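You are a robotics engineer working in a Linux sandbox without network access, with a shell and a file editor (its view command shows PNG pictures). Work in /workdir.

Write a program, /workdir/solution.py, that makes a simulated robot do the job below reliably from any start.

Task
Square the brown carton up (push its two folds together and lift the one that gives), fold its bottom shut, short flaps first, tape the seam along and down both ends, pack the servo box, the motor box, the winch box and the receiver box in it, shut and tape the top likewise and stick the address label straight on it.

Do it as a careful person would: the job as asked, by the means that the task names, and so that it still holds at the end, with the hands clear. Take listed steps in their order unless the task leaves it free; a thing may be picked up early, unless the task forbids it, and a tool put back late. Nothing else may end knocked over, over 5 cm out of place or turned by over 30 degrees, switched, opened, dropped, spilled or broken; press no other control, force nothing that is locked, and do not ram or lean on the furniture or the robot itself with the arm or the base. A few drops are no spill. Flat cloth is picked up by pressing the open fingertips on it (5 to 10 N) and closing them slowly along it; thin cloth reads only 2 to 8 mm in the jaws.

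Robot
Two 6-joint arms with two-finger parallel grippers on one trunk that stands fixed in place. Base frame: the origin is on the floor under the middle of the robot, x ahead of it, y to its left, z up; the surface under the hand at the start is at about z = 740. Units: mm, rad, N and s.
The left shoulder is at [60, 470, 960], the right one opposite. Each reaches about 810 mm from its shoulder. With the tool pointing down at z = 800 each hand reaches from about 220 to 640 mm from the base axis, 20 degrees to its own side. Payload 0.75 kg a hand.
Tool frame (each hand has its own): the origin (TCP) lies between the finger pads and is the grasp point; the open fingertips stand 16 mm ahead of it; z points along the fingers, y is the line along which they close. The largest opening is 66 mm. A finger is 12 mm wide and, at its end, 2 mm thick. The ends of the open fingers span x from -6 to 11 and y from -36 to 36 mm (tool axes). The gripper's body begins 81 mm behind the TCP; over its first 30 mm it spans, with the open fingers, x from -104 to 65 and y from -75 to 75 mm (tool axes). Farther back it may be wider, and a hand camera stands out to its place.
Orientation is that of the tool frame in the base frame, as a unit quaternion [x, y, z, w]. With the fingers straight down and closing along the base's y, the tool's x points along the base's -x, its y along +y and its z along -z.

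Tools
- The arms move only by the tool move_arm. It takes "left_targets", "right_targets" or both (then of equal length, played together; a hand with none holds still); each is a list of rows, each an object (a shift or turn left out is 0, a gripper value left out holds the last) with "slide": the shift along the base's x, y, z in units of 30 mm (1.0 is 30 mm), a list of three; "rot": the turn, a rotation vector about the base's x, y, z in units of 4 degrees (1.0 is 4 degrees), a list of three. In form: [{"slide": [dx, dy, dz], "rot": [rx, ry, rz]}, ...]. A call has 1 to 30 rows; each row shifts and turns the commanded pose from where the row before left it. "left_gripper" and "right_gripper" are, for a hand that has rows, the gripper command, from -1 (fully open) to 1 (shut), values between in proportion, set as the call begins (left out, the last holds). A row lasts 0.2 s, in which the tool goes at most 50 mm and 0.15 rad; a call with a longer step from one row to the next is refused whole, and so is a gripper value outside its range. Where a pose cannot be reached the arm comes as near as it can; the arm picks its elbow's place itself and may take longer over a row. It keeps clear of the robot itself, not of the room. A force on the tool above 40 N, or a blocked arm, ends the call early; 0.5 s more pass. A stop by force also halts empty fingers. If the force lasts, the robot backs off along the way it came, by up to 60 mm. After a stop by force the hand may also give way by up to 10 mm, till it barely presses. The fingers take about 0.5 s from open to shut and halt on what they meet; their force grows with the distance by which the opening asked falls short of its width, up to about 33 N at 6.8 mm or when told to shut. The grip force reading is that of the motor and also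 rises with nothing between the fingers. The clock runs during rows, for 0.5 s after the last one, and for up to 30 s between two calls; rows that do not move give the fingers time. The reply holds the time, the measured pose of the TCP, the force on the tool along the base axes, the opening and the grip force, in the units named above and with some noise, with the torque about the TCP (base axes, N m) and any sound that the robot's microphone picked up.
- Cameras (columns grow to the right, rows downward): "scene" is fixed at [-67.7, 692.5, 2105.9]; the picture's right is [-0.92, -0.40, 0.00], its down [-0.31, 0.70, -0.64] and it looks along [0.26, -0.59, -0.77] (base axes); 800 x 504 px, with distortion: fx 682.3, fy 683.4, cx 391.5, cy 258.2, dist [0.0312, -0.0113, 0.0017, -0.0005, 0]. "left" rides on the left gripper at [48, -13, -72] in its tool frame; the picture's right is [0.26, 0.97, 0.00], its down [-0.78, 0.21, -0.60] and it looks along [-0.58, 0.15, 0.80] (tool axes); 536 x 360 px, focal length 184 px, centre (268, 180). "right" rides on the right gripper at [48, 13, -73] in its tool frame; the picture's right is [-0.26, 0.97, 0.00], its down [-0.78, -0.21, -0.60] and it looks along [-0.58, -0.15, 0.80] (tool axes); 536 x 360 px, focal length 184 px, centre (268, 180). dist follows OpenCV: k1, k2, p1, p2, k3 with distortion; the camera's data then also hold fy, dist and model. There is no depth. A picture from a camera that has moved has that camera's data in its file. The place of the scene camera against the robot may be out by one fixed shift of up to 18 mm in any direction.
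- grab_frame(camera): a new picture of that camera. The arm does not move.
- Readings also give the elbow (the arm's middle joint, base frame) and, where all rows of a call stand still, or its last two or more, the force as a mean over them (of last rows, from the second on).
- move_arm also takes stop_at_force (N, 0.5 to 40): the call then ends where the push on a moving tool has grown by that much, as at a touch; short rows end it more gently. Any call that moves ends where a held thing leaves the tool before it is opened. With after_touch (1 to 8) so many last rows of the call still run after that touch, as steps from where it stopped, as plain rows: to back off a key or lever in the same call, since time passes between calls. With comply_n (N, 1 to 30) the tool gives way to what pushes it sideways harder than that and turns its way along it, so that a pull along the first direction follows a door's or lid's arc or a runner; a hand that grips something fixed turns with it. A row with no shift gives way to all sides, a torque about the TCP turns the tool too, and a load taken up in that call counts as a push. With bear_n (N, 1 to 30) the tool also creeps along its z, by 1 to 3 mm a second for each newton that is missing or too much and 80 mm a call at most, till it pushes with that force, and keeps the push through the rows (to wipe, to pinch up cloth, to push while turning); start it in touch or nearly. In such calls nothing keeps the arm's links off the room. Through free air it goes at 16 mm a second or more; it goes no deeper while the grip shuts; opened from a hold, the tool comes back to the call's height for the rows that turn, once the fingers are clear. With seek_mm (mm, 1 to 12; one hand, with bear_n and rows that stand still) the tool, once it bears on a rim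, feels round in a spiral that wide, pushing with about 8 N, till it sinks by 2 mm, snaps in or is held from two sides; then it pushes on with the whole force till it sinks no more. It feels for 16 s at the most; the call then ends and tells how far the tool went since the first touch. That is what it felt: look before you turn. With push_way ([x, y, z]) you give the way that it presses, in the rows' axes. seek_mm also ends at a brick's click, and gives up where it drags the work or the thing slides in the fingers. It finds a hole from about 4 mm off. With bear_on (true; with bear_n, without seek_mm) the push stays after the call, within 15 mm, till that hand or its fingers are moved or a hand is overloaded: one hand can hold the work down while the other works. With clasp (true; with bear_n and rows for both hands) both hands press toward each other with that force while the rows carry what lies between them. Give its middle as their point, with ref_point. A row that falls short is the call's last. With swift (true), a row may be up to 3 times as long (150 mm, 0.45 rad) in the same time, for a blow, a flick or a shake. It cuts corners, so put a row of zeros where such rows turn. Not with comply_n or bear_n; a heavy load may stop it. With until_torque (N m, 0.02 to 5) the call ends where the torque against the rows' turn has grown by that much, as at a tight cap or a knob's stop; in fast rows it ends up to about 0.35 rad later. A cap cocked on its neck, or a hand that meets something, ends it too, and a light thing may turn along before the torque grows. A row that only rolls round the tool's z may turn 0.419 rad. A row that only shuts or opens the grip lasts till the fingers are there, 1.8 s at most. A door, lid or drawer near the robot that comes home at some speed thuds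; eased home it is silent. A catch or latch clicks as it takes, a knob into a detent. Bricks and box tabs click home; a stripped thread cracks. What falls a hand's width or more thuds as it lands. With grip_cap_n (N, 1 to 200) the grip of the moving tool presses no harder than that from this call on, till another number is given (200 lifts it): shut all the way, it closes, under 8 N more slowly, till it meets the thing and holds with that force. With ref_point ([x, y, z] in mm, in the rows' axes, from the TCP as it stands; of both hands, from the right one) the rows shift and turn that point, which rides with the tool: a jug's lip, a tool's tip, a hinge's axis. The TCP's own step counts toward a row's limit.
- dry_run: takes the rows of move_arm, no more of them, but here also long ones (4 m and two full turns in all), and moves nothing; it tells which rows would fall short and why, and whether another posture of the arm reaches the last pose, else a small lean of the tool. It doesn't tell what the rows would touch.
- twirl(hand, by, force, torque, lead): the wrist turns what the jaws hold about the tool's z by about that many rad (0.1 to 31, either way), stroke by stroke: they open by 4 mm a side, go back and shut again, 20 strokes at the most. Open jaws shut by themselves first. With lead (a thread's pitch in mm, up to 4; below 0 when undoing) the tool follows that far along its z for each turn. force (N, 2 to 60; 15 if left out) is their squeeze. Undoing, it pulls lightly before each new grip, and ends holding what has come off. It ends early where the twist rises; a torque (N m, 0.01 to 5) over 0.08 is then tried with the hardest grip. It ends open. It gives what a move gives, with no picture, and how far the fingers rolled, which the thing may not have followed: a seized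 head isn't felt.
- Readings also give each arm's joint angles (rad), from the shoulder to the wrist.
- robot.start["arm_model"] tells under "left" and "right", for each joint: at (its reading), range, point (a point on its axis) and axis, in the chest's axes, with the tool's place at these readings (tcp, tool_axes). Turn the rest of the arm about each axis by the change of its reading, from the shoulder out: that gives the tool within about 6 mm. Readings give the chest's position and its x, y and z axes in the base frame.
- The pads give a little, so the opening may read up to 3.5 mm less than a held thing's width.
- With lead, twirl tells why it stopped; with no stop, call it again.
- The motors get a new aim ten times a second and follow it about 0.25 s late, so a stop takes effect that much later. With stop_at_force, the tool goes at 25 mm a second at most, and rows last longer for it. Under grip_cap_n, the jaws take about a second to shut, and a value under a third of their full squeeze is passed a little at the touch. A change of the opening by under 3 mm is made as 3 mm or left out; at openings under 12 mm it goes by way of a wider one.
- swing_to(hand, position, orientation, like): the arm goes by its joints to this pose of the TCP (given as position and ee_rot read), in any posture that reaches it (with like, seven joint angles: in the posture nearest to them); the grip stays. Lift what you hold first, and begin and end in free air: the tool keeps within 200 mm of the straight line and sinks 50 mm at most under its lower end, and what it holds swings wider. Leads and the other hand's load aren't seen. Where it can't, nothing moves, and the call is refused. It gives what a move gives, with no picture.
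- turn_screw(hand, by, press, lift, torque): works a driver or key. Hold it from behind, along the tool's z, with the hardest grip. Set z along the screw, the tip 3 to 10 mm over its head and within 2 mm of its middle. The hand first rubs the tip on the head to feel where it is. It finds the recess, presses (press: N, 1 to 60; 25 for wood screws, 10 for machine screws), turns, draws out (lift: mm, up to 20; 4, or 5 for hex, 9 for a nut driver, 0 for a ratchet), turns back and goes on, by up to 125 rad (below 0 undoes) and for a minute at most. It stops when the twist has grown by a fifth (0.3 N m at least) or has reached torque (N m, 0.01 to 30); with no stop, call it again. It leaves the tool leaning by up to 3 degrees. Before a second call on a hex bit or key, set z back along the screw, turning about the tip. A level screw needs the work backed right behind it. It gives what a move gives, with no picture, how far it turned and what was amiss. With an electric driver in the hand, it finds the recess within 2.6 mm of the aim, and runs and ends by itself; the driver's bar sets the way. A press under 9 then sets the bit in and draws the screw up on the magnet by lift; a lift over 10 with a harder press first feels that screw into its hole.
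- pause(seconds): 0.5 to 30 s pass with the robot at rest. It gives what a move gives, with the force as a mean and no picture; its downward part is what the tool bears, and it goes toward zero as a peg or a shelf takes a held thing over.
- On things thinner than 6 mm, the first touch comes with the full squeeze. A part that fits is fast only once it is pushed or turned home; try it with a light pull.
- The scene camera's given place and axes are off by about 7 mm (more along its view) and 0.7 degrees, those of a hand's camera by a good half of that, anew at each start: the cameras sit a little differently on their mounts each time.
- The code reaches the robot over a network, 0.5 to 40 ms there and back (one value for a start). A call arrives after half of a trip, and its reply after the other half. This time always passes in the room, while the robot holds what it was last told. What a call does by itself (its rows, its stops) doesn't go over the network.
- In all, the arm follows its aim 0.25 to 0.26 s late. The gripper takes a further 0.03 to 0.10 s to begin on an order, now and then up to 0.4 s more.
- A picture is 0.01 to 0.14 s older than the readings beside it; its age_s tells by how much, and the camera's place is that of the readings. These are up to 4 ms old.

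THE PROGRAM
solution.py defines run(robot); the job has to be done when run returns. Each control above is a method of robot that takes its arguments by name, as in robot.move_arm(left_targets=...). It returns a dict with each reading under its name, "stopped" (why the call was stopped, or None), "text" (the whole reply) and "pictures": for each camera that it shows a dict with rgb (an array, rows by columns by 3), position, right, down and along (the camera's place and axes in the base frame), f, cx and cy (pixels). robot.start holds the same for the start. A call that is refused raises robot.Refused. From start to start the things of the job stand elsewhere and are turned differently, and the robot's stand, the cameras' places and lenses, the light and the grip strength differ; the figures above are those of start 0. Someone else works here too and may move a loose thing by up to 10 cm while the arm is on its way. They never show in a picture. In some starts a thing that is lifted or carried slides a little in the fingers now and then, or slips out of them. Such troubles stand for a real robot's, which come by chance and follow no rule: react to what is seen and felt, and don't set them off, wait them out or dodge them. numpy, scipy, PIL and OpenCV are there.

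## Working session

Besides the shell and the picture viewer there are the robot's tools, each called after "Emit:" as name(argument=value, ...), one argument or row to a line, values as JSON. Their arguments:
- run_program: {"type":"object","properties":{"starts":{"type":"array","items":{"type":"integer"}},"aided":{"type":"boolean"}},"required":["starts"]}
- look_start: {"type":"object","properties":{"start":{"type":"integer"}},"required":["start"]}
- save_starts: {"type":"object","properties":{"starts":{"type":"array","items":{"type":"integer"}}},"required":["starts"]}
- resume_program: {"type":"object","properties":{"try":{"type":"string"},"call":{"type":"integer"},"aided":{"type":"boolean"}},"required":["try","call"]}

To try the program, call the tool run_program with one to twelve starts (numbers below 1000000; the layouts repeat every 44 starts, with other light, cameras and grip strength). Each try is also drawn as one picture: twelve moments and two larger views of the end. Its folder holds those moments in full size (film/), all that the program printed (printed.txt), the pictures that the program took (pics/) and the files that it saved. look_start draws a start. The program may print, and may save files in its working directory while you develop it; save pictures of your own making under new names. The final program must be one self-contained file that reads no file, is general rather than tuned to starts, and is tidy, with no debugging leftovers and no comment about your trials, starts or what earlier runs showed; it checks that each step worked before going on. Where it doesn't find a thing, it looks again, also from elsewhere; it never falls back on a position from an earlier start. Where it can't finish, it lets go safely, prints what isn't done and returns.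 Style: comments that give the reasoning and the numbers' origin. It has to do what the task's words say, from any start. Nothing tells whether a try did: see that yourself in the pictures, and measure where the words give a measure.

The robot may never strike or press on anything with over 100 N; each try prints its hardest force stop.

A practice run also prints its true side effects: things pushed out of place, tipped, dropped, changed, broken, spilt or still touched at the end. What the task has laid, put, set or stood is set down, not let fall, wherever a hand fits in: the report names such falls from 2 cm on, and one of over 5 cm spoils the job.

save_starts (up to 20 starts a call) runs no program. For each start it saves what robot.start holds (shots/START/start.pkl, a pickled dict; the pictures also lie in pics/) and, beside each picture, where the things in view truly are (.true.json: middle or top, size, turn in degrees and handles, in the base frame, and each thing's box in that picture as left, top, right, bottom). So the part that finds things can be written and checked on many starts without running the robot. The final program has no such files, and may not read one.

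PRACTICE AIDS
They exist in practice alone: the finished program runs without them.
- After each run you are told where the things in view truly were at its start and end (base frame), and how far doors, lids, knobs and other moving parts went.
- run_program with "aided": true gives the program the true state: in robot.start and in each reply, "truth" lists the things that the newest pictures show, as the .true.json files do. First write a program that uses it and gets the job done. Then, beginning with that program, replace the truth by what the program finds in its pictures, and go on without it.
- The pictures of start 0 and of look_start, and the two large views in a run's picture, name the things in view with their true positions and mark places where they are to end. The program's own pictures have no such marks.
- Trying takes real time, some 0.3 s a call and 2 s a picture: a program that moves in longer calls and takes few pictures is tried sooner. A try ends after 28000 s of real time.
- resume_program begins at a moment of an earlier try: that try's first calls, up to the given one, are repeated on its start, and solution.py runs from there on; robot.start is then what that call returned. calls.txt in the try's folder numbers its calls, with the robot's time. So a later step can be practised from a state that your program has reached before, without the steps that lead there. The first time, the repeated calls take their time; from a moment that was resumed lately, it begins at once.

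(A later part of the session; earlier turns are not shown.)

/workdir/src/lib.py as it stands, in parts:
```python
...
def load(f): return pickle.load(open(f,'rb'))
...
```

Emit:
resume_program(
  try="011_start1",
  call=27,
  aided=true,
)

```text
start 1: the program ran to its end; ended at 74 s after 26 calls; force stops 0; side effects: none; picture: runs/024_start1/film.png
truly, at the start (base frame, mm): brown carton middle [395.0, -148.0, 742.0], turned -90.0 degrees; servo box middle [289.0, 159.0, 765.0], turned -96.0 degrees; brown carton inside top [350.0, -148.0, 828.0], turned -90.0 degrees; motor box middle [279.0, 59.0, 769.0], turned -96.0 degrees; winch box middle [382.0, 149.0, 767.0], turned -96.0 degrees; receiver box middle [372.0, 50.0, 761.0], turned -96.0 degrees; address label middle [519.0, 82.0, 815.0], turned -90.0 degrees; goods board middle [331.0, 104.0, 744.0], turned -96.0 degrees; brown carton back wall middle [395.0, -318.0, 752.0], turned to 178.0 degrees (shut 90.0, open 0.0); brown carton back bottom flap middle [301.0, -318.0, 752.0], turned to 0.0 degrees (shut 90.0, open 0.0); brown carton left wall middle [395.0, -113.0, 749.0], turned to 2.0 degrees (shut 90.0, open 0.0); brown carton front bottom flap middle [301.0, -148.0, 742.0], turned to 0.0 degrees (shut 90.0, open 0.0); brown carton left bottom flap middle [305.0, -113.0, 749.0], turned to 0.0 degrees (shut 90.0, open 0.0); brown carton right wall middle [395.0, -353.0, 745.0], turned to 2.0 degrees (shut 90.0, open 0.0); brown carton right bottom flap middle [305.0, -353.0, 745.0], turned to -0.0 degrees (shut 90.0, open 0.0); brown carton back top flap middle [489.0, -318.0, 752.0], turned to 0.0 degrees (shut 90.0, open 0.0)
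truly, at the end (base frame, mm): brown carton middle [396.0, -136.0, 742.0], turned -91.0 degrees; servo box middle [288.0, 161.0, 765.0], turned -94.0 degrees; motor box middle [280.0, 61.0, 769.0], turned -94.0 degrees; winch box middle [382.0, 153.0, 767.0], turned -94.0 degrees; receiver box middle [372.0, 55.0, 761.0], turned -95.0 degrees; address label middle [519.0, 82.0, 815.0], turned -90.0 degrees; brown carton back wall middle [394.0, -300.0, 789.0], turned to 165.1 degrees (shut 90.0, open 0.0); brown carton right wall middle [394.0, -339.0, 764.0], turned to 14.9 degrees (shut 90.0, open 0.0); brown carton back top flap middle [488.0, -302.0, 789.0], turned to 0.0 degrees (shut 90.0, open 0.0); brown carton back bottom flap middle [300.0, -299.0, 789.0], turned to 0.0 degrees (shut 90.0, open 0.0); brown carton right top flap middle [484.0, -340.0, 764.0], turned to 0.0 degrees (shut 90.0, open 0.0); brown carton right bottom flap middle [304.0, -338.0, 764.0], turned to -0.0 degrees (shut 90.0, open 0.0); brown carton front top flap middle [490.0, -137.0, 742.0], turned to 0.5 degrees (shut 90.0, open 0.0); brown carton left wall middle [397.0, -98.0, 767.0], turned to 14.9 degrees (shut 90.0, open 0.0); brown carton front bottom flap middle [302.0, -135.0, 742.0], turned to 0.3 degrees (shut 90.0, open 0.0); label feeder middle [545.0, 82.0, 777.0], turned -90.0 degrees
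truly, parts that move: brown carton back wall turns from 90 (shut) to 0 (open) degrees: 178 at the start, 93.6 to 178 on the way, 165.1 at the end; brown carton back bottom flap turns from 90 (shut) to 0 (open) degrees: 0 at the start, 0 to 0 on the way, 0 at the end; brown carton left wall turns from 90 (shut) to 0 (open) degrees: 2 at the start, 2 to 86.4 on the way, 14.9 at the end; brown carton front bottom flap turns from 90 (shut) to 0 (open) degrees: 0 at the start, 0 to 0.3 on the way, 0.3 at the end; brown carton left bottom flap turns from 90 (shut) to 0 (open) degrees: 0 at the start, 0 to 0 on the way, 0 at the end; brown carton right wall turns from 90 (shut) to 0 (open) degrees: 2 at the start, 2 to 86.4 on the way, 14.9 at the end; brown carton right bottom flap turns from 90 (shut) to 0 (open) degrees: -0 at the start, -0 to -0 on the way, -0 at the end; brown carton back top flap turns from 90 (shut) to 0 (open) degrees: 0 at the start, 0 to 0 on the way, 0 at the end
85 r:e=[ 1  4 -3] F=[11  2  5] C[396, -138, 743] y-91 t0 W=86  
80 r:e=[-4  4 -6] F=[ 9  4 -4] C[395, -136, 742] y-91 t0 W=80  
75 r:e=[-1  1 -2] F=[10  5 -2] C[397, -137, 745] y-91 t2 W=73  
70 r:e=[0 0 1] F=[11  3 -2] C[397, -137, 745] y-90 t2 W=67  
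65 r:e=[0 0 0] F=[5 1 0] C[397, -137, 745] y-91 t2 W=62  
60 r:e=[-2  0 -1] F=[3 0 3] C[396, -137, 745] y-91 t2 W=57  
55 r:e=[-2 -3  0] F=[1 0 4] C[396, -136, 742] y-91 t0 W=51  
50 r:e=[-3 -2 -2] F=[1 0 5] C[396, -136, 742] y-91 t0 W=46  
45 r:e=[-3  0 -2] F=[2 1 4] C[396, -136, 742] y-91 t0 W=41  
40 r:e=[-2  0 -2] F=[1 1 4] C[396, -136, 742] y-91 t0 W=35  
35 r:e=[-2 -2 -2] F=[1 1 5] C[396, -136, 742] y-91 t0 W=27  
free C [ 396. -136.  743.] x [1.0, -0.01, 0.0] yaw -1 W 26 
down8 r:e=[-4  0 -2] F=[1 1 5] C[396, -136, 742] y-91 t0 W=22  
up  C[396, -136, 742] y-91 t0 W=22  
down16 r:e=[-3 -2 -1] F=[1 2 4] C[396, -136, 742] y-91 t0 W=20  
up  C[396, -136, 742] y-91 t0 W=20  
down30 r:e=[-2 -1 -1] F=[0 2 4] C[396, -136, 742] y-91 t0 W=15  
up  C[396, -136, 742] y-91 t0 W=15
```

```bash
cd /workdir; ls; wc -l src/*.py; ls runs | tail -5
```

```text
cal1.py
cal2.py
mont.py
pics
runs
shots
solution.py
src
start0
tab.py
tab2.py
v
   14 src/base0.py
   76 src/dev.py
   43 src/kin.py
  187 src/lib.py
  148 src/p1_geom.py
  137 src/p2_arm.py
  101 src/p3_room.py
  161 src/p4_plan.py
   19 src/vis0.py
  886 total
020_start1
021_start1
022_start1
023_start1
024_start1
```

```bash
cd /workdir; cat src/p1_geom.py src/p2_arm.py
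```

```text
from functools import lru_cache

import numpy as np
import cv2
from scipy.spatial.transform import Rotation as Rot

# ---------------------------------------------------------------- geometry

TABLE = 740.0
X, Y, Z = np.eye(3)
RAD = np.pi / 180


def vec(*a):
    return np.array(a, float)


def unit(v):
    v = np.asarray(v, float)
    return v / np.linalg.norm(v)


def rx(a):
    c, s = np.cos(a), np.sin(a)
    return np.array([[1, 0, 0], [0, c, -s], [0, s, c]])


def ry(a):
    c, s = np.cos(a), np.sin(a)
    return np.array([[c, 0, s], [0, 1, 0], [-s, 0, c]])


def rz(a):
    c, s = np.cos(a), np.sin(a)
    return np.array([[c, -s, 0], [s, c, 0], [0, 0, 1]])


def turn(w):
    return cv2.Rodrigues(np.asarray(w, float))[0]


def turn_of(R):
    return Rot.from_matrix(R).as_rotvec()


def frame(z, x=None, y=None):
    """Axes with z as given and x (or y) as near as can be to the hint."""
    z = unit(z)
    if x is not None:
        x = unit(x - z * np.dot(x, z))
        return np.column_stack([x, np.cross(z, x), z])
    y = unit(y - z * np.dot(y, z))
    return np.column_stack([np.cross(y, z), y, z])


class Pose:
    """A rigid placement: pose @ pose composes, pose(points) carries points over."""

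    def __init__(self, p=(0, 0, 0), R=None):
        self.p = np.array(p, float)
        self.R = np.eye(3) if R is None else np.array(R, float)

    def __call__(self, points):
        return np.asarray(points, float) @ self.R.T + self.p

    def __matmul__(self, other):
        return Pose(self(other.p), self.R @ other.R)

    def inv(self):
        return Pose(-self.R.T @ self.p, self.R.T)

    def local(self, points):
        return (np.asarray(points, float) - self.p) @ self.R

    def shifted(self, d):
        return Pose(self.p + d, self.R)

    def toward(self, other, t):
        return Pose(self.p + t * (other.p - self.p), turn(t * turn_of(other.R @ self.R.T)) @ self.R)

    def gap(self, other):
        return np.linalg.norm(other.p - self.p), np.linalg.norm(turn_of(other.R @ self.R.T))

    @property
    def yaw(self):
        return np.arctan2(self.R[1, 0], self.R[0, 0])


def placed(point, R, at):
    """The pose with axes R whose own point `point` lies at `at`."""
    return Pose(np.asarray(at, float) - R @ np.asarray(point, float), R)


DOWN = frame(-Z, x=-X)

# ---------------------------------------------------------------- the arms' kinematics

SIDE = {'left': 1, 'right': -1}
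# Links and joint ranges as in robot.start["arm_model"], without its fixed third joint.
UPPER, FORE, HAND = vec(60, 0, 300), 300.0, 200.0
Q_LOW = vec(-3.054, -1.815, 0.035, -3.054, -1.832, -3.054)
Q_HIGH = vec(3.054, 1.221, 3.106, 3.054, 2.199, 3.054)


def shoulder(hand):
    return vec(60, 470 * SIDE[hand], 960)


def chain(hand, q):
    """Tool pose, elbow and wrist for six joint angles; the left arm mirrors the right."""
    m = -SIDE[hand]
    R = rz(m * q[0]) @ ry(q[1])
    elbow = shoulder(hand) + R @ UPPER
    R = R @ ry(q[2])
    wrist = elbow + R[:, 2] * FORE
    R = R @ rz(m * q[3]) @ ry(q[4]) @ rz(m * q[5])
    return Pose(wrist + R[:, 2] * HAND, R), elbow, wrist


def forward(hand, q):
    return chain(hand, q)[0]


def inverse(hand, pose):
    """Both wrist postures for a tool pose, and by how many mm the arm is short of full stretch."""
    m = -SIDE[hand]
    d = pose.p - pose.R[:, 2] * HAND - shoulder(hand)
    upper, r = np.linalg.norm(UPPER), np.linalg.norm(d)
    bend = np.arccos(np.clip((r * r - upper ** 2 - FORE ** 2) / (2 * upper * FORE), -1, 1))
    crank = np.arctan2(UPPER[0], UPPER[2])
    yaw = np.arctan2(d[1], d[0])
    q2 = (np.arctan2(np.hypot(d[0], d[1]), d[2]) - crank
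          - np.arctan2(FORE * np.sin(bend), upper + FORE * np.cos(bend)))
    M = (rz(yaw) @ ry(q2 + bend + crank)).T @ pose.R
    postures = [vec(m * yaw, q2, bend + crank, m * np.arctan2(s * M[1, 2], s * M[0, 2]),
                    s * np.arccos(np.clip(M[2, 2], -1, 1)), m * np.arctan2(s * M[2, 1], -s * M[2, 0]))
                for s in (1, -1)]
    return postures, upper + FORE - r


def follow(hand, pose, near):
    """The posture for a pose that lies next to `near`, with the rolls unwrapped."""
    postures = [near + (q - near + np.pi) % (2 * np.pi) - np.pi for q in inverse(hand, pose)[0]]
    return min(postures, key=lambda q: np.abs(q - near).sum())


def joint_room(q):
    return min((q - Q_LOW).min(), (Q_HIGH - q).min())

# ---------------------------------------------------------------- moving

class Trouble(Exception):
    """A step cannot be done or did not work."""


# Friction lets each joint trail its aim by about this much. The aim is led by the same amount in
# the way the joint moves; a little too small a lead converges, too large a one would hunt.
LEAD = vec(0.2, 1.0, 0.75, 0.12, 0.38, 0.15) * RAD
OPEN = 66.0


class Arm:
    def __init__(self, hand):
        self.hand = hand
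        self.offset = np.zeros(6)      # true joint angle minus its reading
        self.mount = Pose()            # the camera in the tool frame
        self.lag = np.zeros(6)         # aim minus reading
        self.goal = None               # the true pose last asked for
        self.asked = OPEN              # the opening last asked for
        self.load = None               # balls round what it holds, in the tool frame

    def read(self, reply):
        h = self.hand
        shown = Pose(reply[h + '_position'], Rot.from_quat(reply[h + '_ee_rot']).as_matrix())
        self.shown = shown
        self.q = np.array(reply[h + '_joint angles'])[[0, 1, 3, 4, 5, 6]]
        self.width = reply[h + '_gripper_width']
        self.force = np.array(reply[h + '_wrist_force'])

    @property
    def joints(self):
        return self.q + self.offset

    @property
    def pose(self):
        return forward(self.hand, self.joints)


class Body:
    """Both arms, commanded in true poses."""

    def __init__(self, robot):
        self.robot = robot
        self.left, self.right = self.arms = Arm('left'), Arm('right')
        self.take(robot.start)
        for arm in self.arms:
            arm.goal = arm.pose

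    def take(self, reply):
        self.reply = reply
        for arm in self.arms:
            arm.read(reply)

    def other(self, arm):
        return self.right if arm is self.left else self.left

    def play(self, tracks, press=(), grips=None, rest=0, lead=True, **options):
        """Runs one pose a row for each arm in `tracks`; tells why it stopped, or None.

        An arm in `press` is meant to be held back by something, so its lag is taken as real. For
        a free arm any lag beyond the friction is a drift or a load, and is made up for.
        """
        count = max(len(t) for t in tracks.values())
        for first in range(0, count, 30 - rest):
            call, aims = dict(options), {}
            for arm, track in tracks.items():
                q, lag = arm.q, arm.lag
                before = forward(arm.hand, q + lag)
                rows = []
                for k in range(first, min(first + 30 - rest, count)):
                    arm.goal = track[min(k, len(track) - 1)]
                    step = follow(arm.hand, arm.goal, q + arm.offset) - arm.offset - q
                    q = q + step
                    lag = np.clip(lag + 8 * step, -LEAD, LEAD) if lead else np.zeros(6)
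                    aim = forward(arm.hand, q + lag)
                    slide, rot = aim.p - before.p, turn_of(aim.R @ before.R.T)
                    # A row may go 50 mm and 0.15 rad; what is left over goes into the next one.
                    part = min(1, 49 / (np.linalg.norm(slide) + 1e-9), 0.147 / (np.linalg.norm(rot) + 1e-9))
                    before = before.toward(aim, part)
                    rows.append({'slide': (part * slide / 30).tolist(), 'rot': (part * rot / (4 * RAD)).tolist()})
                aims[arm] = follow(arm.hand, before, q)
                call[arm.hand + '_targets'] = rows + [{'slide': [0, 0, 0]}] * rest
            for arm, width in (grips or {}).items():
                arm.asked = width
                call[arm.hand + '_gripper'] = float(np.clip(1 - 2 * width / OPEN, -1, 1))
            self.take(self.robot.move_arm(**call))
            stopped = self.reply['stopped']
            for arm, aim in aims.items():
                lag = aim - arm.q
                arm.lag = np.zeros(6) if stopped else lag if arm in press else np.clip(lag, -LEAD, LEAD)
                if stopped:
                    arm.goal = arm.pose
            if stopped:
                return stopped
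        return None

    def move(self, paths, step=30.0, **options):
        """Straight pieces through the given poses, the arms keeping time with each other."""
        tracks = {arm: [] for arm in paths}
        at = {arm: arm.goal if arm in options.get('press', ()) else arm.pose for arm in paths}
        for k in range(max(len(p) for p in paths.values())):
            to = {arm: path[min(k, len(path) - 1)] for arm, path in paths.items()}
            gaps = [at[arm].gap(to[arm]) for arm in paths]
            n = int(np.ceil(max(1, *[max(d / step, a / min(0.12, step / 150)) for d, a in gaps])))
            for arm in paths:
                tracks[arm] += [at[arm].toward(to[arm], (i + 1) / n) for i in range(n)]
            at = to
        return self.play(tracks, **options)

    def go(self, arm, *path, within=None, **options):
        """Moves one arm; with `within` it then corrects till it is that near (mm)."""
        stopped = self.move({arm: path}, **options)
        for _ in range(4 if within else 0):
            d, a = arm.pose.gap(path[-1])
            if stopped or (d < within and a < within / 150):
                break
            stopped = self.move({arm: [path[-1]]})
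        return stopped

    def grip(self, arm, width, **options):
        arm.asked = width
        call = {arm.hand + '_targets': [{'slide': [0, 0, 0]}] * 3,
                arm.hand + '_gripper': float(np.clip(1 - 2 * width / OPEN, -1, 1))}
        self.take(self.robot.move_arm(**call, **options))
        return arm.width

    def swing(self, arm, joints):
        """Goes by the joints to a true posture."""
        q = joints - arm.offset
        pose = forward(arm.hand, q)
        self.take(self.robot.swing_to(hand=arm.hand, position=pose.p.tolist(),
                                      orientation=Rot.from_matrix(pose.R).as_quat().tolist(),
                                      like=np.insert(q, 2, 0).tolist()))
        arm.goal = forward(arm.hand, joints)
        arm.lag = np.clip(q - arm.q, -LEAD, LEAD)
```

```bash
cd /workdir; cat src/p3_room.py src/p4_plan.py src/lib.py
```

```text
# ---------------------------------------------------------------- what is in the way

class Block:
    """A box: pose of its middle and its half sizes."""

    def __init__(self, pose, size):
        self.pose, self.half = pose, np.asarray(size, float) / 2

    def distance(self, points):
        d = np.abs(self.pose.local(points)) - self.half
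        return np.linalg.norm(np.maximum(d, 0), axis=-1) + np.minimum(d.max(-1), 0)


def span(pose, low, high):
    """The block between two corners given in `pose`."""
    low, high = np.asarray(low, float), np.asarray(high, float)
    return Block(pose @ Pose((low + high) / 2), np.abs(high - low))


@lru_cache(maxsize=None)
def hand_balls(width):
    """The gripper as balls (x, y, z, radius) in the tool frame, from its data and its pictures."""
    balls = []
    for s in (1, -1):
        for z, half_x, r, gap in ((14.5, 4, 1.5, 0), (8, 5, 3, 0), (-3, 7, 4.5, 1), (-14, 8, 6.5, 2),
                                  (-27, 10, 9, 3), (-42, 14, 11, 4), (-56, 17, 11, 5), (-70, 14, 11, 5)):
            balls += [(2 + x, s * (width / 2 + gap + r), z, r) for x in (-half_x, half_x)]
    balls += [(x, y, -91, 13) for x in (-12, 12) for y in np.linspace(-64, 64, 7)]       # rail
    balls += [(52, y, -82, 15) for y in (-12, 12)]                                       # camera
    balls += [(-45, 0, -128, 14)] + [(x, y, z, 17) for x, z in ((-70, -128), (-88, -118)) for y in (-9, 9)]
    balls += [(0, 0, z, 30) for z in (-125, -160, -195)]                                 # wrist
    return np.array(balls, float)


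def arm_balls(hand, q, width, load=None):
    """Hand, load and links in the base frame."""
    tool, elbow, wrist = chain(hand, q)
    own = hand_balls(width) if load is None else np.vstack([hand_balls(width), load])
    t = np.linspace(0.1, 1, 7)[:, None]
    links = np.vstack([wrist + t * (elbow - wrist), elbow + t[:5] * (shoulder(hand) - elbow)])
    return np.vstack([np.column_stack([tool(own[:, :3]), own[:, 3]]),
                      np.column_stack([links, np.full(len(links), 42.0)])])


class Blocks:
    """Many blocks, asked at once."""

    def __init__(self, blocks):
        self.R = np.array([b.pose.R for b in blocks])
        self.p = np.array([b.pose.p @ b.pose.R for b in blocks])[:, None]
        self.half = np.array([b.half for b in blocks])[:, None]

    def clearance(self, balls):
        d = np.abs(balls[:, :3] @ self.R - self.p) - self.half
        return (np.sqrt((np.maximum(d, 0) ** 2).sum(-1)) + np.minimum(d.max(-1), 0) - balls[:, 3]).min()


def clearance(balls, blocks):
    return Blocks(blocks).clearance(balls) if blocks else 999.0


def apart(a, b):
    return (np.linalg.norm(a[:, None, :3] - b[None, :, :3], axis=2) - a[:, None, 3] - b[None, :, 3]).min()


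# ---------------------------------------------------------------- the carton

# Sizes between the creases, measured on the pictures. The carton's frame has its origin in the
# middle of the front wall's outer face; x runs from the bottom to the top, y along the wall to the
# left, z toward the back wall. Lying flat or squared up, its axes are about the robot's.
LONG, WIDE, HIGH, FLAP, CARD = 240.0, 170.0, 101.0, 85.0, 3.5
WALLS = ('front', 'left', 'back', 'right')


def carton_plates(shear=np.pi / 2, folds=None):
    """Walls and flaps as name: (pose, length, height) in the carton's frame.

    A plate's y runs along its crease from the pose's origin, x away from it, z into the carton.
    `shear` is the angle between front and left wall, `folds` how far each flap is folded in.
    """
    up = vec(0, -np.cos(shear), np.sin(shear)) * WIDE
    corners = [vec(0, -LONG / 2, CARD / 2), vec(0, LONG / 2, CARD / 2)]
    corners += [corners[1] + up, corners[0] + up]
    plates = {}
    for k, wall in enumerate(WALLS):
        a, b = corners[k], corners[(k + 1) % 4]
        length = np.linalg.norm(b - a)
        middle = Pose((a + b) / 2, frame(np.cross(X, b - a), x=X))
        plates[wall] = middle @ Pose((-HIGH / 2, 0, 0)), length, HIGH
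        crease = HIGH / 2 - (CARD if k % 2 else 0)
        for end, R in (('top', np.eye(3)), ('bottom', rz(np.pi))):
            fold = (folds or {}).get((wall, end), 0.0)
            plates[wall, end] = (middle @ Pose(R @ vec(crease, 0, 0), R @ ry(-fold)),
                                 length - (8 if k % 2 else 3), FLAP)
    return plates


def carton_blocks(pose, shear=np.pi / 2, folds=None, without=()):
    return [span(pose @ p, (0, -length / 2, -CARD / 2), (height, length / 2, CARD / 2))
            for name, (p, length, height) in carton_plates(shear, folds).items() if name not in without]

# ---------------------------------------------------------------- finding a way

def postures(hand, pose, room=0.1):
    """The postures that reach a pose with some room to the joints' stops."""
    both, slack = inverse(hand, pose)
    return [q for q in both if joint_room(q) > room] if slack > 4 else []


def traced(hand, q, poses, room=0.06):
    """The postures along poses, starting next to q; None if the arm cannot follow them."""
    track = []
    for pose in poses:
        before, q = q, follow(hand, pose, q)
        if inverse(hand, pose)[1] < 3 or joint_room(q) < room or (track and np.abs(q - before).max() > 0.9):
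            return None
        track.append(q)
    return track


def between(poses, step=25.0):
    """The poses with more of them put in between."""
    out = [poses[0]]
    for a, b in zip(poses, poses[1:]):
        d, angle = a.gap(b)
        n = int(np.ceil(max(1, d / step, angle * 200 / step)))
        out += [a.toward(b, (i + 1) / n) for i in range(n)]
    return out


class Space:
    """How clear an arm's postures are of the things, the table and the other arm."""

    def __init__(self, body, arm, blocks):
        other = body.other(arm)
        self.hand, self.width, self.load = arm.hand, round(arm.width), arm.load
        self.other = arm_balls(other.hand, other.joints, round(other.width), other.load)
        self.blocks = Blocks(list(blocks) + [span(Pose(), (-400, -1200, 600), (1400, 1200, TABLE))]
                             + [span(Pose(), (-400, -700, 600), (175, 700, 820))]
                             + [span(Pose(shoulder(h)), (-100, -75, -250), (60, 75, -70)) for h in SIDE])

    def room(self, q):
        balls = arm_balls(self.hand, q, self.width, self.load)
        return min(self.blocks.clearance(balls), apart(balls, self.other) - 10)

    def free(self, a, b, need):
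        """Whether the straight way in the joints keeps the clearance that `need` asks for."""
        n = int(np.abs(b - a) @ REACH / 18) + 2
        steps = (a + t * (b - a) for t in np.random.default_rng(0).permutation(np.linspace(0, 1, n)))
        return all(self.room(q) >= need(q) for q in steps)

    def way(self, a, b, margin):
        """Postures from a to b. Near ends that are tight themselves the margin is eased."""
        ends = [(q, self.room(q) - 1.5) for q in (a, b)]

        def need(q):
            return min([margin] + [r + 0.08 * max(0, np.abs(q - e) @ REACH - 30) for e, r in ends])

        rng = np.random.default_rng(1)
        trees = [[(a, None)], [(b, None)]]
        path = [a, b] if self.free(a, b, need) else None
        for k in range(2500):
            if path:
                break
            mine, theirs = trees[k % 2], trees[1 - k % 2]
            aim = mine[rng.integers(len(mine))][0] + rng.normal(size=6) * rng.choice([25, 60, 130]) / REACH
            if k % 3 == 0:
                here = forward(self.hand, mine[-1][0])
                aim = follow(self.hand, here.shifted(Z * rng.uniform(20, 120) - here.R[:, 2] * rng.uniform(0, 60)),
                             mine[-1][0])
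            near = min(mine, key=lambda node: np.abs(node[0] - aim) @ REACH)
            if joint_room(aim) < 0.1 or not self.free(near[0], aim, need):
                continue
            mine.append((aim, near))
            meet = min(theirs, key=lambda node: np.abs(node[0] - aim) @ REACH)
            if self.free(aim, meet[0], need):
                halves = [[], []]
                for half, node in zip(halves, (mine[-1], meet)):
                    while node:
                        half.append(node[0])
                        node = node[1]
                path = (halves[0][::-1] + halves[1])[::1 if k % 2 == 0 else -1]
        if not path:
            raise Trouble('the %s arm finds no free way' % self.hand)
        short = [0]
        while short[-1] < len(path) - 1:
            i = short[-1]
            short.append(next(j for j in range(len(path) - 1, i, -1)
                              if j == i + 1 or self.free(path[i], path[j], need)))
        return [path[i] for i in short]


# About how far the hand's parts go, in mm, for a radian of each joint.
REACH = vec(550, 550, 450, 180, 250, 110)


def travel(body, arm, goal, blocks, margin=22.0, within=None, step=35.0):
    """Takes the arm round the things to a posture, or to a pose in the nearest posture."""
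    if isinstance(goal, Pose):
        choice = postures(arm.hand, goal)
        if not choice:
            raise Trouble('the %s arm cannot reach its place' % arm.hand)
        goal = min(choice, key=lambda q: np.abs(q - arm.joints) @ REACH)
    way = Space(body, arm, blocks).way(arm.joints, goal, margin)
    track = []
    for a, b in zip(way, way[1:]):
        if a[4] * b[4] < 0 or min(abs(a[4]), abs(b[4])) < 0.15:
            # Through a straight wrist the tool's poses do not tell the posture: go by the joints.
            if track:
                body.play({arm: track})
            track = []
            body.swing(arm, b)
            continue
        poses = [forward(arm.hand, a + t * (b - a)) for t in np.linspace(0, 1, 9)]
        d, angle = np.max([p.gap(n) for p, n in zip(poses, poses[1:])], axis=0) * 8
        n = int(np.ceil(max(1, d / step, angle * 280 / step, np.abs(b - a).max() * 200 / step)))
        track += [forward(arm.hand, a + (b - a) * (i + 1) / n) for i in range(n)]
    stopped = body.play({arm: track}) if track else None
    if stopped:
        raise Trouble('the %s arm met something on its way' % arm.hand)
    if within:
        end = forward(arm.hand, goal)
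        if max(np.multiply(arm.pose.gap(end), (1, 150))) > within:
            body.go(arm, end, within=within)


def choose(body, arm, options, blocks, work=(), width=None, enough=15.0, step=30.0):
    """The best of several lists of poses, with the posture to begin it in and its clearance.

    `blocks` must be kept clear of all along; `work` is what the fingers are meant to touch, so only
    the rest of the hand must keep clear of it, and only in the first two poses.
    """
    space = Space(body, arm, blocks)
    work = Blocks(work) if work else None
    width = round(arm.width if width is None else width)
    best = None
    for poses in options:
        for q in postures(arm.hand, poses[0]):
            dense = between(poses, step)
            track = traced(arm.hand, q, dense)
            if not track:
                continue
            # Soft joints track badly at full stretch, next to a stop and with a straight wrist.
            score = -np.abs(q - arm.joints) @ REACH / 700
            score -= max(0, 35 - min(inverse(arm.hand, p)[1] for p in poses)) / 4
            score -= max(0, 0.3 - min(joint_room(t) for t in track)) * 25
            score -= max(0, 0.4 - min(abs(t[4]) for t in track)) * 50
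            room = enough
            for k, t in enumerate(track):
                if best and score + room < best[0]:
                    break
                balls = arm_balls(arm.hand, t, width, arm.load)
                body_balls = balls[balls[:, 3] > 6]
                room = min(room, space.blocks.clearance(body_balls), apart(balls, space.other) - 5)
                if work and k <= len(between(poses[:2], step)) - 1:
                    room = min(room, work.clearance(balls[balls[:, 3] > 11.5]))
            if not best or score + room > best[0]:
                best = score + room, poses, q, room
    if not best:
        raise Trouble('the %s arm has no posture for its next step' % arm.hand)
    return best[1:]
# development loader: all parts in one namespace
import glob as _g, os as _o, pickle, time, sys
for _f in sorted(_g.glob('/workdir/src/p[0-9]*.py')):
    exec(compile(open(_f).read(), _f, 'exec'), globals())
np.set_printoptions(precision=1, suppress=True, linewidth=170)
OFFS={1:{'right':[-0.83,1.17,-1.28,1.17,2.34,-2.11],'left':[-1.23,-0.33,-0.03,2.79,0.33,0.36]},
      5:{'right':[-0.73,-1.26,1.22,2.45,-1.4,1.3],'left':[0.54,0.81,-0.94,-2.27,0.45,-0.82]}}
def load(f): return pickle.load(open(f,'rb'))
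def say(b,arm,tag=''):
    p=arm.pose
    print(f"t={b.reply['time_s']} {tag} {arm.hand[0]} p={p.p} err={p.p-arm.goal.p} {turn_of(p.R@arm.goal.R.T)/RAD} F={arm.force} w={arm.width} {b.reply['stopped'] or ''}",flush=True)
    for l in b.reply['text'].split('\n'):
        if not l.startswith(('left','right','chest','time_s')): print('   >>',l)
TR={}
def shot(b,c,name=None,quiet=False):
    r=b.robot.grab_frame(camera=c); pic=r['pictures'][c]
    T={t['name']:t for t in r.get('truth',[])}; TR.update(T)
    if name:
        cv2.imwrite(name+'.png',pic['rgb'][:,:,::-1]); pickle.dump((pic,T,{k:v for k,v in b.reply.items() if k!='pictures'}),open(name+'.pkl','wb'))
    if not quiet: print('   ',name,brief(T),flush=True)
    return pic
def brief(T):
    s=''
    for n,t in T.items():
        if n in('brown carton','red tape gun'): s+=f"{n[-6:]} {[int(x) for x in t['centre']]} y{t['yaw']:.0f} t{t['tilt']} | "
    for n,t in sorted(T.items(),key=lambda kv:kv[0].split()[::-1]):
        if 'now' in t: s+=''.join(w[0] for w in n.split()[2:]).upper()+f"={t['now']:.0f} "
    return s
def devbody(robot,start=1):
    b=Body(robot)
    for a in b.arms: a.offset=np.array(OFFS[start][a.hand])*RAD; a.goal=a.pose
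    TR.update({t['name']:t for t in robot.start.get('truth',[])})
    return b
def tpose(t,z=None):
    c=np.array(t['centre'],float)
    if z is not None: c[2]=z
    return Pose(c,rz((t['yaw']+90)*RAD))
FIX={1:{'label feeder':dict(centre=[545,82,777],size=[120,118,75],yaw=-90),'leaflet':dict(centre=[730,-218,873],size=[420,193,265],yaw=-90),
        'red tape gun':dict(centre=[467,-516,769],size=[307,125,58],yaw=4)}}
def gun_blocks(G):
    return [span(G,(-154,-30,-29),(-25,-4,18)),span(G,(-20,-45,-29),(95,63,29)),span(G,(90,-63,-29),(154,-10,29))]
def room(start=1,gun=True):
    T=dict(FIX[start]); T.update(TR); B=[]
    for n in ['goods board','servo box','motor box','winch box','receiver box','address label','label feeder']:
        t=T[n]; B.append(Block(tpose(t),np.array(t['size'])[[1,0,2]]+[0,0,.5]))
    L=tpose(T['leaflet'],740)
    B.append(span(L@Pose((-96,0,0),ry(27*RAD)),(0,-210,0),(150,210,300)))
    if gun: t=T['red tape gun']; B+=gun_blocks(Pose(t['centre'],rz(t['yaw']*RAD)))
    return B
TOP=Block(Pose([600,-200,700]),[1400,1800,80])
def lean(az,tilt,roll):
    """tool pointing down, tilted by `tilt` so that it points toward azimuth az; roll 0 = camera underneath/behind"""
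    return rz(az*RAD)@ry(-tilt*RAD)@DOWN@rz(roll*RAD)
def rank(hand,cands,blocks,width,n=5,cap=15):
    out=[]
    for key,poses in cands:
        for k in (0,1):
            q=inverse(hand,poses[0])[0][k]; c=99; jr=9; re=999
            for P in poses:
                q=follow(hand,P,q); re=min(re,inverse(hand,P)[1]); jr=min(jr,joint_room(q))
                if re<8 or jr<.1: break
                B=arm_balls(hand,q,width); c=min(c,clearance(B,blocks),clearance(B[B[:,3]>5],[TOP]))
            else: out.append((round(c,1),key,k,round(re),round(jr,2)))
    out.sort(key=lambda o:-o[0]); return out[:n]
def tell(b,tag='',arms=None):
    T={t['name']:t for t in b.reply.get('truth',[])}; TR.update(T)
    s=' '.join(f"{a.hand[0]}:err={a.pose.p-a.goal.p} F={a.force.round(0).astype(int)}" for a in (arms or b.arms))
    w=[t['now'] for n,t in T.items() if n.endswith(('left wall','right wall'))]
    print(tag,s,'|',brief({k:v for k,v in T.items() if 'wall' not in k}),'W',w[:1],(b.reply['stopped'] or '')[:70],flush=True)
def campose(pic): return Pose(pic['position'],np.column_stack([pic['right'],pic['down'],pic['along']]))
def truecam(f,hand='right',start=1):
    pic,T,rep=load(f)
    a=Arm(hand); a.offset=np.array(OFFS[start][hand])*RAD; a.read(rep)
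    return pic,a.pose@a.shown.inv()@campose(pic),a,T
def rectify(pic,cam,plane,x0,x1,y0,y1,s=3,step=20):
    """view of plane (its x to the right, y up)"""
    u,v=np.meshgrid(np.arange(x0,x1,1/s),np.arange(y1,y0,-1/s))
    P=cam.local(plane(np.stack([u,v,0*u],-1)))
    z=np.where(P[...,2]>1,P[...,2],1e-3)
    m=cv2.remap(np.ascontiguousarray(pic['rgb'][:,:,::-1]),(pic['f']*P[...,0]/z+pic['cx']).astype('f4'),(pic['f']*P[...,1]/z+pic['cy']).astype('f4'),cv2.INTER_CUBIC)
    o=m.copy()
    for x in range(int(np.ceil(x0/step))*step,int(x1),step): cv2.line(o,(int((x-x0)*s),0),(int((x-x0)*s),9999),(0,255,0),1); cv2.putText(m,str(x),(int((x-x0)*s),12),0,.4,(0,255,255)); cv2.putText(o,str(x),(int((x-x0)*s),12),0,.4,(0,255,255))
    for y in range(int(np.ceil(y0/step))*step,int(y1),step): cv2.line(o,(0,int((y1-y)*s)),(9999,int((y1-y)*s)),(0,255,0),1); cv2.putText(m,str(y),(0,int((y1-y)*s)),0,.4,(0,255,255)); cv2.putText(o,str(y),(0,int((y1-y)*s)),0,.4,(0,255,255))
    return cv2.addWeighted(m,.75,o,.25,0)
def nomcam(hand):
    s=SIDE[hand]
    return Pose([48,-13*s,-72.5],frame([-0.58,0.15*s,0.8],x=vec(0.26*s,0.97,0)))
def lookat(b,arm,at,eye,blocks=(),rolls=range(0,360,15)):
    best=None
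    for roll in rolls:
        P=Pose(eye,frame(np.array(at,float)-eye,y=-Z)@rz(roll*RAD))@nomcam(arm.hand).inv()
        q=follow(arm.hand,P,arm.joints)
        if inverse(arm.hand,P)[1]>10 and joint_room(q)>.15 and clearance(arm_balls(arm.hand,q,66),list(blocks)+[TOP])>8:
            d=np.abs(q-arm.joints).sum()
            if best is None or d<best[0]: best=(d,P)
def raw(b,name):
    for t in b.reply.get('truth',[]):
        if name in t['name']: print('     ',{k:v for k,v in t.items() if k!='box'})
def extra(b):
    for l in b.reply['text'].split('\n'):
        if not l.startswith(('left','right','chest','time_s')): print('   >>',l)
ROLLER=vec(141.5,-50.5,0)
def gunR(beta,yaw=0):
    be=beta*RAD
    return rz(yaw*RAD)@np.column_stack([vec(0,np.cos(be),-np.sin(be)),vec(0,np.sin(be),np.cos(be)),X])
def names(b): print('     ',[t['name'].replace('brown carton','') for t in b.reply.get('truth',[])])
def ang(n):
    t=TR.get('brown carton '+n); return t['now']*RAD if t else 0.
def tcarton(b=None,C=None):
    if b is not None: TR.update({t['name']:t for t in b.reply.get('truth',[])})
    folds={(w,e):ang(f'{w} {e} flap') for w in WALLS for e in ('top','bottom')}
    return carton_blocks(C or tpose(TR['brown carton'],740),ang('left wall'),folds)
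TIP=vec(2,0,16)
def bestR(b,arm,pts,blocks,azs=range(0,360,15),tilts=range(0,91,15),rolls=range(0,360,30),point=TIP,n=3,width=0,show=True,cap=12):
    S=Space(b,arm,blocks); S.width=width; out=[]
    for t in tilts:
        for az in (azs if t else list(azs)[:1]):
            for r in rolls:
                R=lean(az,t,r); P=[placed(point,R,p) for p in pts]
                for q in postures(arm.hand,P[0]):
                    tr=traced(arm.hand,q,between(P,30))
                    if tr is None or min(abs(x[4]) for x in tr)<.25: continue
                    c=99
                    for x in tr:
                        B=arm_balls(arm.hand,x,width,arm.load); B=B[B[:,3]>5]
                        c=min(c,S.blocks.clearance(B),apart(B,S.other))
                        if c<-5: break
                    out.append((min(c,cap)-np.abs(q-arm.joints)@REACH/500,round(c),(az,t,r),q))
    out.sort(key=lambda o:-o[0])
    if show: print(arm.hand,[(o[1],o[2]) for o in out[:n]])
    return lean(*out[0][2]),out[0][3]
def enter(b,arm,poses,blocks,within=2,margin=15):
    """travel to poses[0] in a posture from which all poses can be followed"""
    c=[(np.abs(q-arm.joints)@REACH-400*min(.5,min(abs(x[4]) for x in tr)),i,q) for i,q in enumerate(postures(arm.hand,poses[0])) for tr in [traced(arm.hand,q,between(poses,15))] if tr]
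    if not c: raise Trouble('no posture '+str([(q.round(2)) for q in inverse(arm.hand,poses[0])[0]])+str([round(inverse(arm.hand,p)[1]) for p in poses]))
    travel(b,arm,min(c)[2],blocks,within=within,margin=margin)
def flaps(b,tag='',arms=()):
    T={t['name']:t for t in b.reply.get('truth',[])}; TR.update(T)
    s=' '.join(f"{a.hand[0]}:e={(a.pose.p-a.goal.p).round().astype(int)} F={a.force.round().astype(int)}" for a in arms)
    c=T.get('brown carton'); s+=f" C{[int(x) for x in c['centre']]} y{c['yaw']:.0f} t{c['tilt']} " if c else ' '
    w=[t['now'] if n.endswith(('left wall','right wall')) else 180-t['now'] for n,t in T.items() if n.endswith('wall')]
    s+=f"W={w[0]:.0f} " if w else ''
    s+=' '.join(''.join(w[0] for w in n.split()[2:4]).upper()+f"={t['now']:.0f}" for n,t in sorted(T.items()) if n.endswith('flap') and abs(t['now'])>=1.5)
    print(tag,s,(b.reply['stopped'] or '')[:50],flush=True)
def seeall(b):
    shot(b,'scene',None,True)
def tstate(b,look=True):
    """true carton pose, shear, folds from the newest truth"""
    if look:
        T={}
        for c in ('scene','right','left'):
            T.update({t['name']:t for t in b.robot.grab_frame(camera=c).get('truth',[])})
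            if sum(n.endswith('flap') for n in T)>=7: break
    else: T={t['name']:t for t in b.reply['truth']}
    TR.update(T)
    return tfit(T)
def tfit(T):
    from scipy.optimize import least_squares
    W={n.split()[2]:t for n,t in T.items() if n.endswith('wall')}
    th=[t['now'] if w!='back' else 180-t['now'] for w,t in W.items()]
    th=(th[0] if th else TR['brown carton left wall']['now'])*RAD
    folds={(w,e):ang(f'{w} {e} flap') for w in WALLS for e in ('top','bottom')}
    pl=carton_plates(th,folds); A=[];B=[]
    for n,t in T.items():
        k=n.split()[2:]
        if n=='brown carton': key='front'
        elif n.endswith('wall'): key=k[0]
        elif n.endswith('flap'): key=(k[0],k[1])
        else: continue
        p,l,h=pl[key]; A.append(p([h/2,0,0])); B.append(t['centre'])
    A=np.array(A);B=np.array(B,float)
    R=Rot.align_vectors(B-B.mean(0),A-A.mean(0))[0].as_matrix()
    C=Pose(B.mean(0)-R@A.mean(0),R)
    return C,th,folds
def show(tag,st):
    C,th,f=st
    print(tag,'C',C.p.round(),'x',C.R[:,0].round(2).tolist(),'yaw',round(np.arctan2(-C.R[0,1],C.R[1,1])/RAD),'W',round(th/RAD),' '.join(f'{k[0][0]}{k[1][0]}={v/RAD:.0f}' for k,v in f.items() if abs(v)>1.5*RAD),flush=True)

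def unlean(R,C=None):
    if C is not None: R=C.T@R
    z=R[:,2]; az=np.arctan2(z[1],z[0])/RAD; t=np.arccos(-z[2])/RAD; M=lean(az,t,0).T@R
    return round(az),round(t),round(np.arctan2(M[1,0],M[0,0])/RAD)
def begin(b,arm,options,blocks,work=(),within=2,margin=15,**k):
    t=time.time(); path,q,room=choose(b,arm,options,blocks,work,**k)
    print('  ',arm.hand,'room',round(room),unlean(path[0].R),f'{time.time()-t:.1f}s',flush=True)
    travel(b,arm,q,list(blocks)+list(work),within=within,margin=margin); return path
```

View /workdir/start0/pics/000_scene.png

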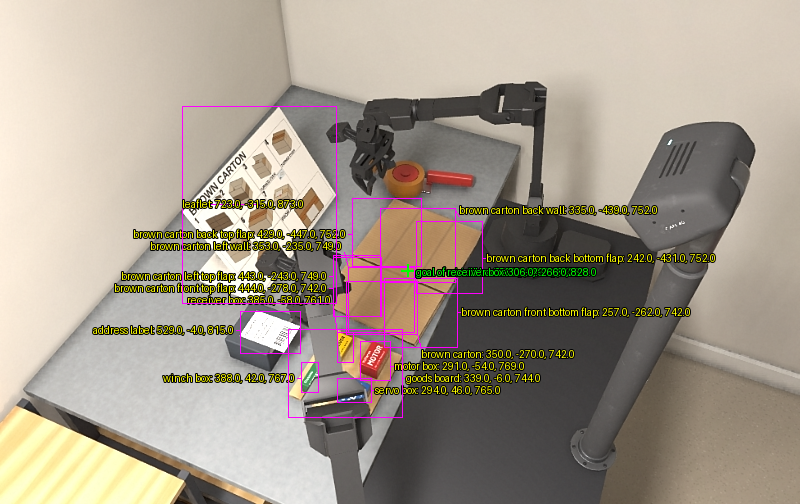

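```bash
cd /workdir; cat solution.py; cat shots/1/pics/000_scene.true.json | python3 -c "
import json,sys
for t in json.load(sys.stdin): print({k:v for k,v in t.items() if k!='box'})"; cat runs/019_start1/calls.txt | tail -12; ls runs/024_start1 runs/011_start1
```

```text
import sys; sys.path.insert(0,'/workdir/src')
from lib import *
def run(robot):
    b=devbody(robot); L,Rt=b.left,b.right
    C=Pose([395,-148,740])
    RR=lean(90,10,90)
    pr=lambda y,z: placed(TIP,RR,C([15,y,z]))
    for th in (85,80,75,70,65,60,55,50,45,40,35):
        b.go(Rt,pr(-120-172*np.cos(th*RAD),170*np.sin(th*RAD)-17),step=4); flaps(b,th,[Rt])
    b.go(Rt,Rt.pose.shifted([0,-20,0]),Rt.pose.shifted([0,-20,100]))
    P=L.pose; b.go(L,P.shifted([0,2,8]),P.shifted([0,8,40]),P.shifted([0,60,200]),step=12)
    st=tstate(b); show('free',st); C,th,f=st
    h=170*np.sin(th)+2; y=-170*np.cos(th)
    RR=lean(90,0,90)
    for d in (8,16,30):
        b.go(Rt,placed(TIP,RR,C([0,y,h+25])),within=2)
        b.go(Rt,placed(TIP,RR,C([0,y-d,h-d])),step=4,press=[Rt]); flaps(b,f'down{d}',[Rt])
        b.go(Rt,placed(TIP,RR,C([0,y,h+10])),step=4); flaps(b,'up')
27 33.1 s move_arm
28 63.6 s pause
29 94.1 s pause
30 95.1 s move_arm
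31 96.4 s move_arm
32 97.5 s move_arm
33 98.8 s move_arm
34 100.3 s move_arm
35 102.0 s move_arm
36 112.6 s pause
37 123.1 s pause
38 133.6 s pause
runs/011_start1:
a1.pkl
a1.png
a2.pkl
a2.png
a3.pkl
a3.png
calls.txt
film
film.png
pics
printed.txt
solution.py

runs/024_start1:
calls.txt
film
film.png
pics
printed.txt
solution.pyTraceback (most recent call last):
  File "<string>", line 3, in <module>
    for t in json.load(sys.stdin): print({k:v for k,v in t.items() if k!='box'})
                                                         ^^^^^^^
AttributeError: 'str' object has no attribute 'items'
```

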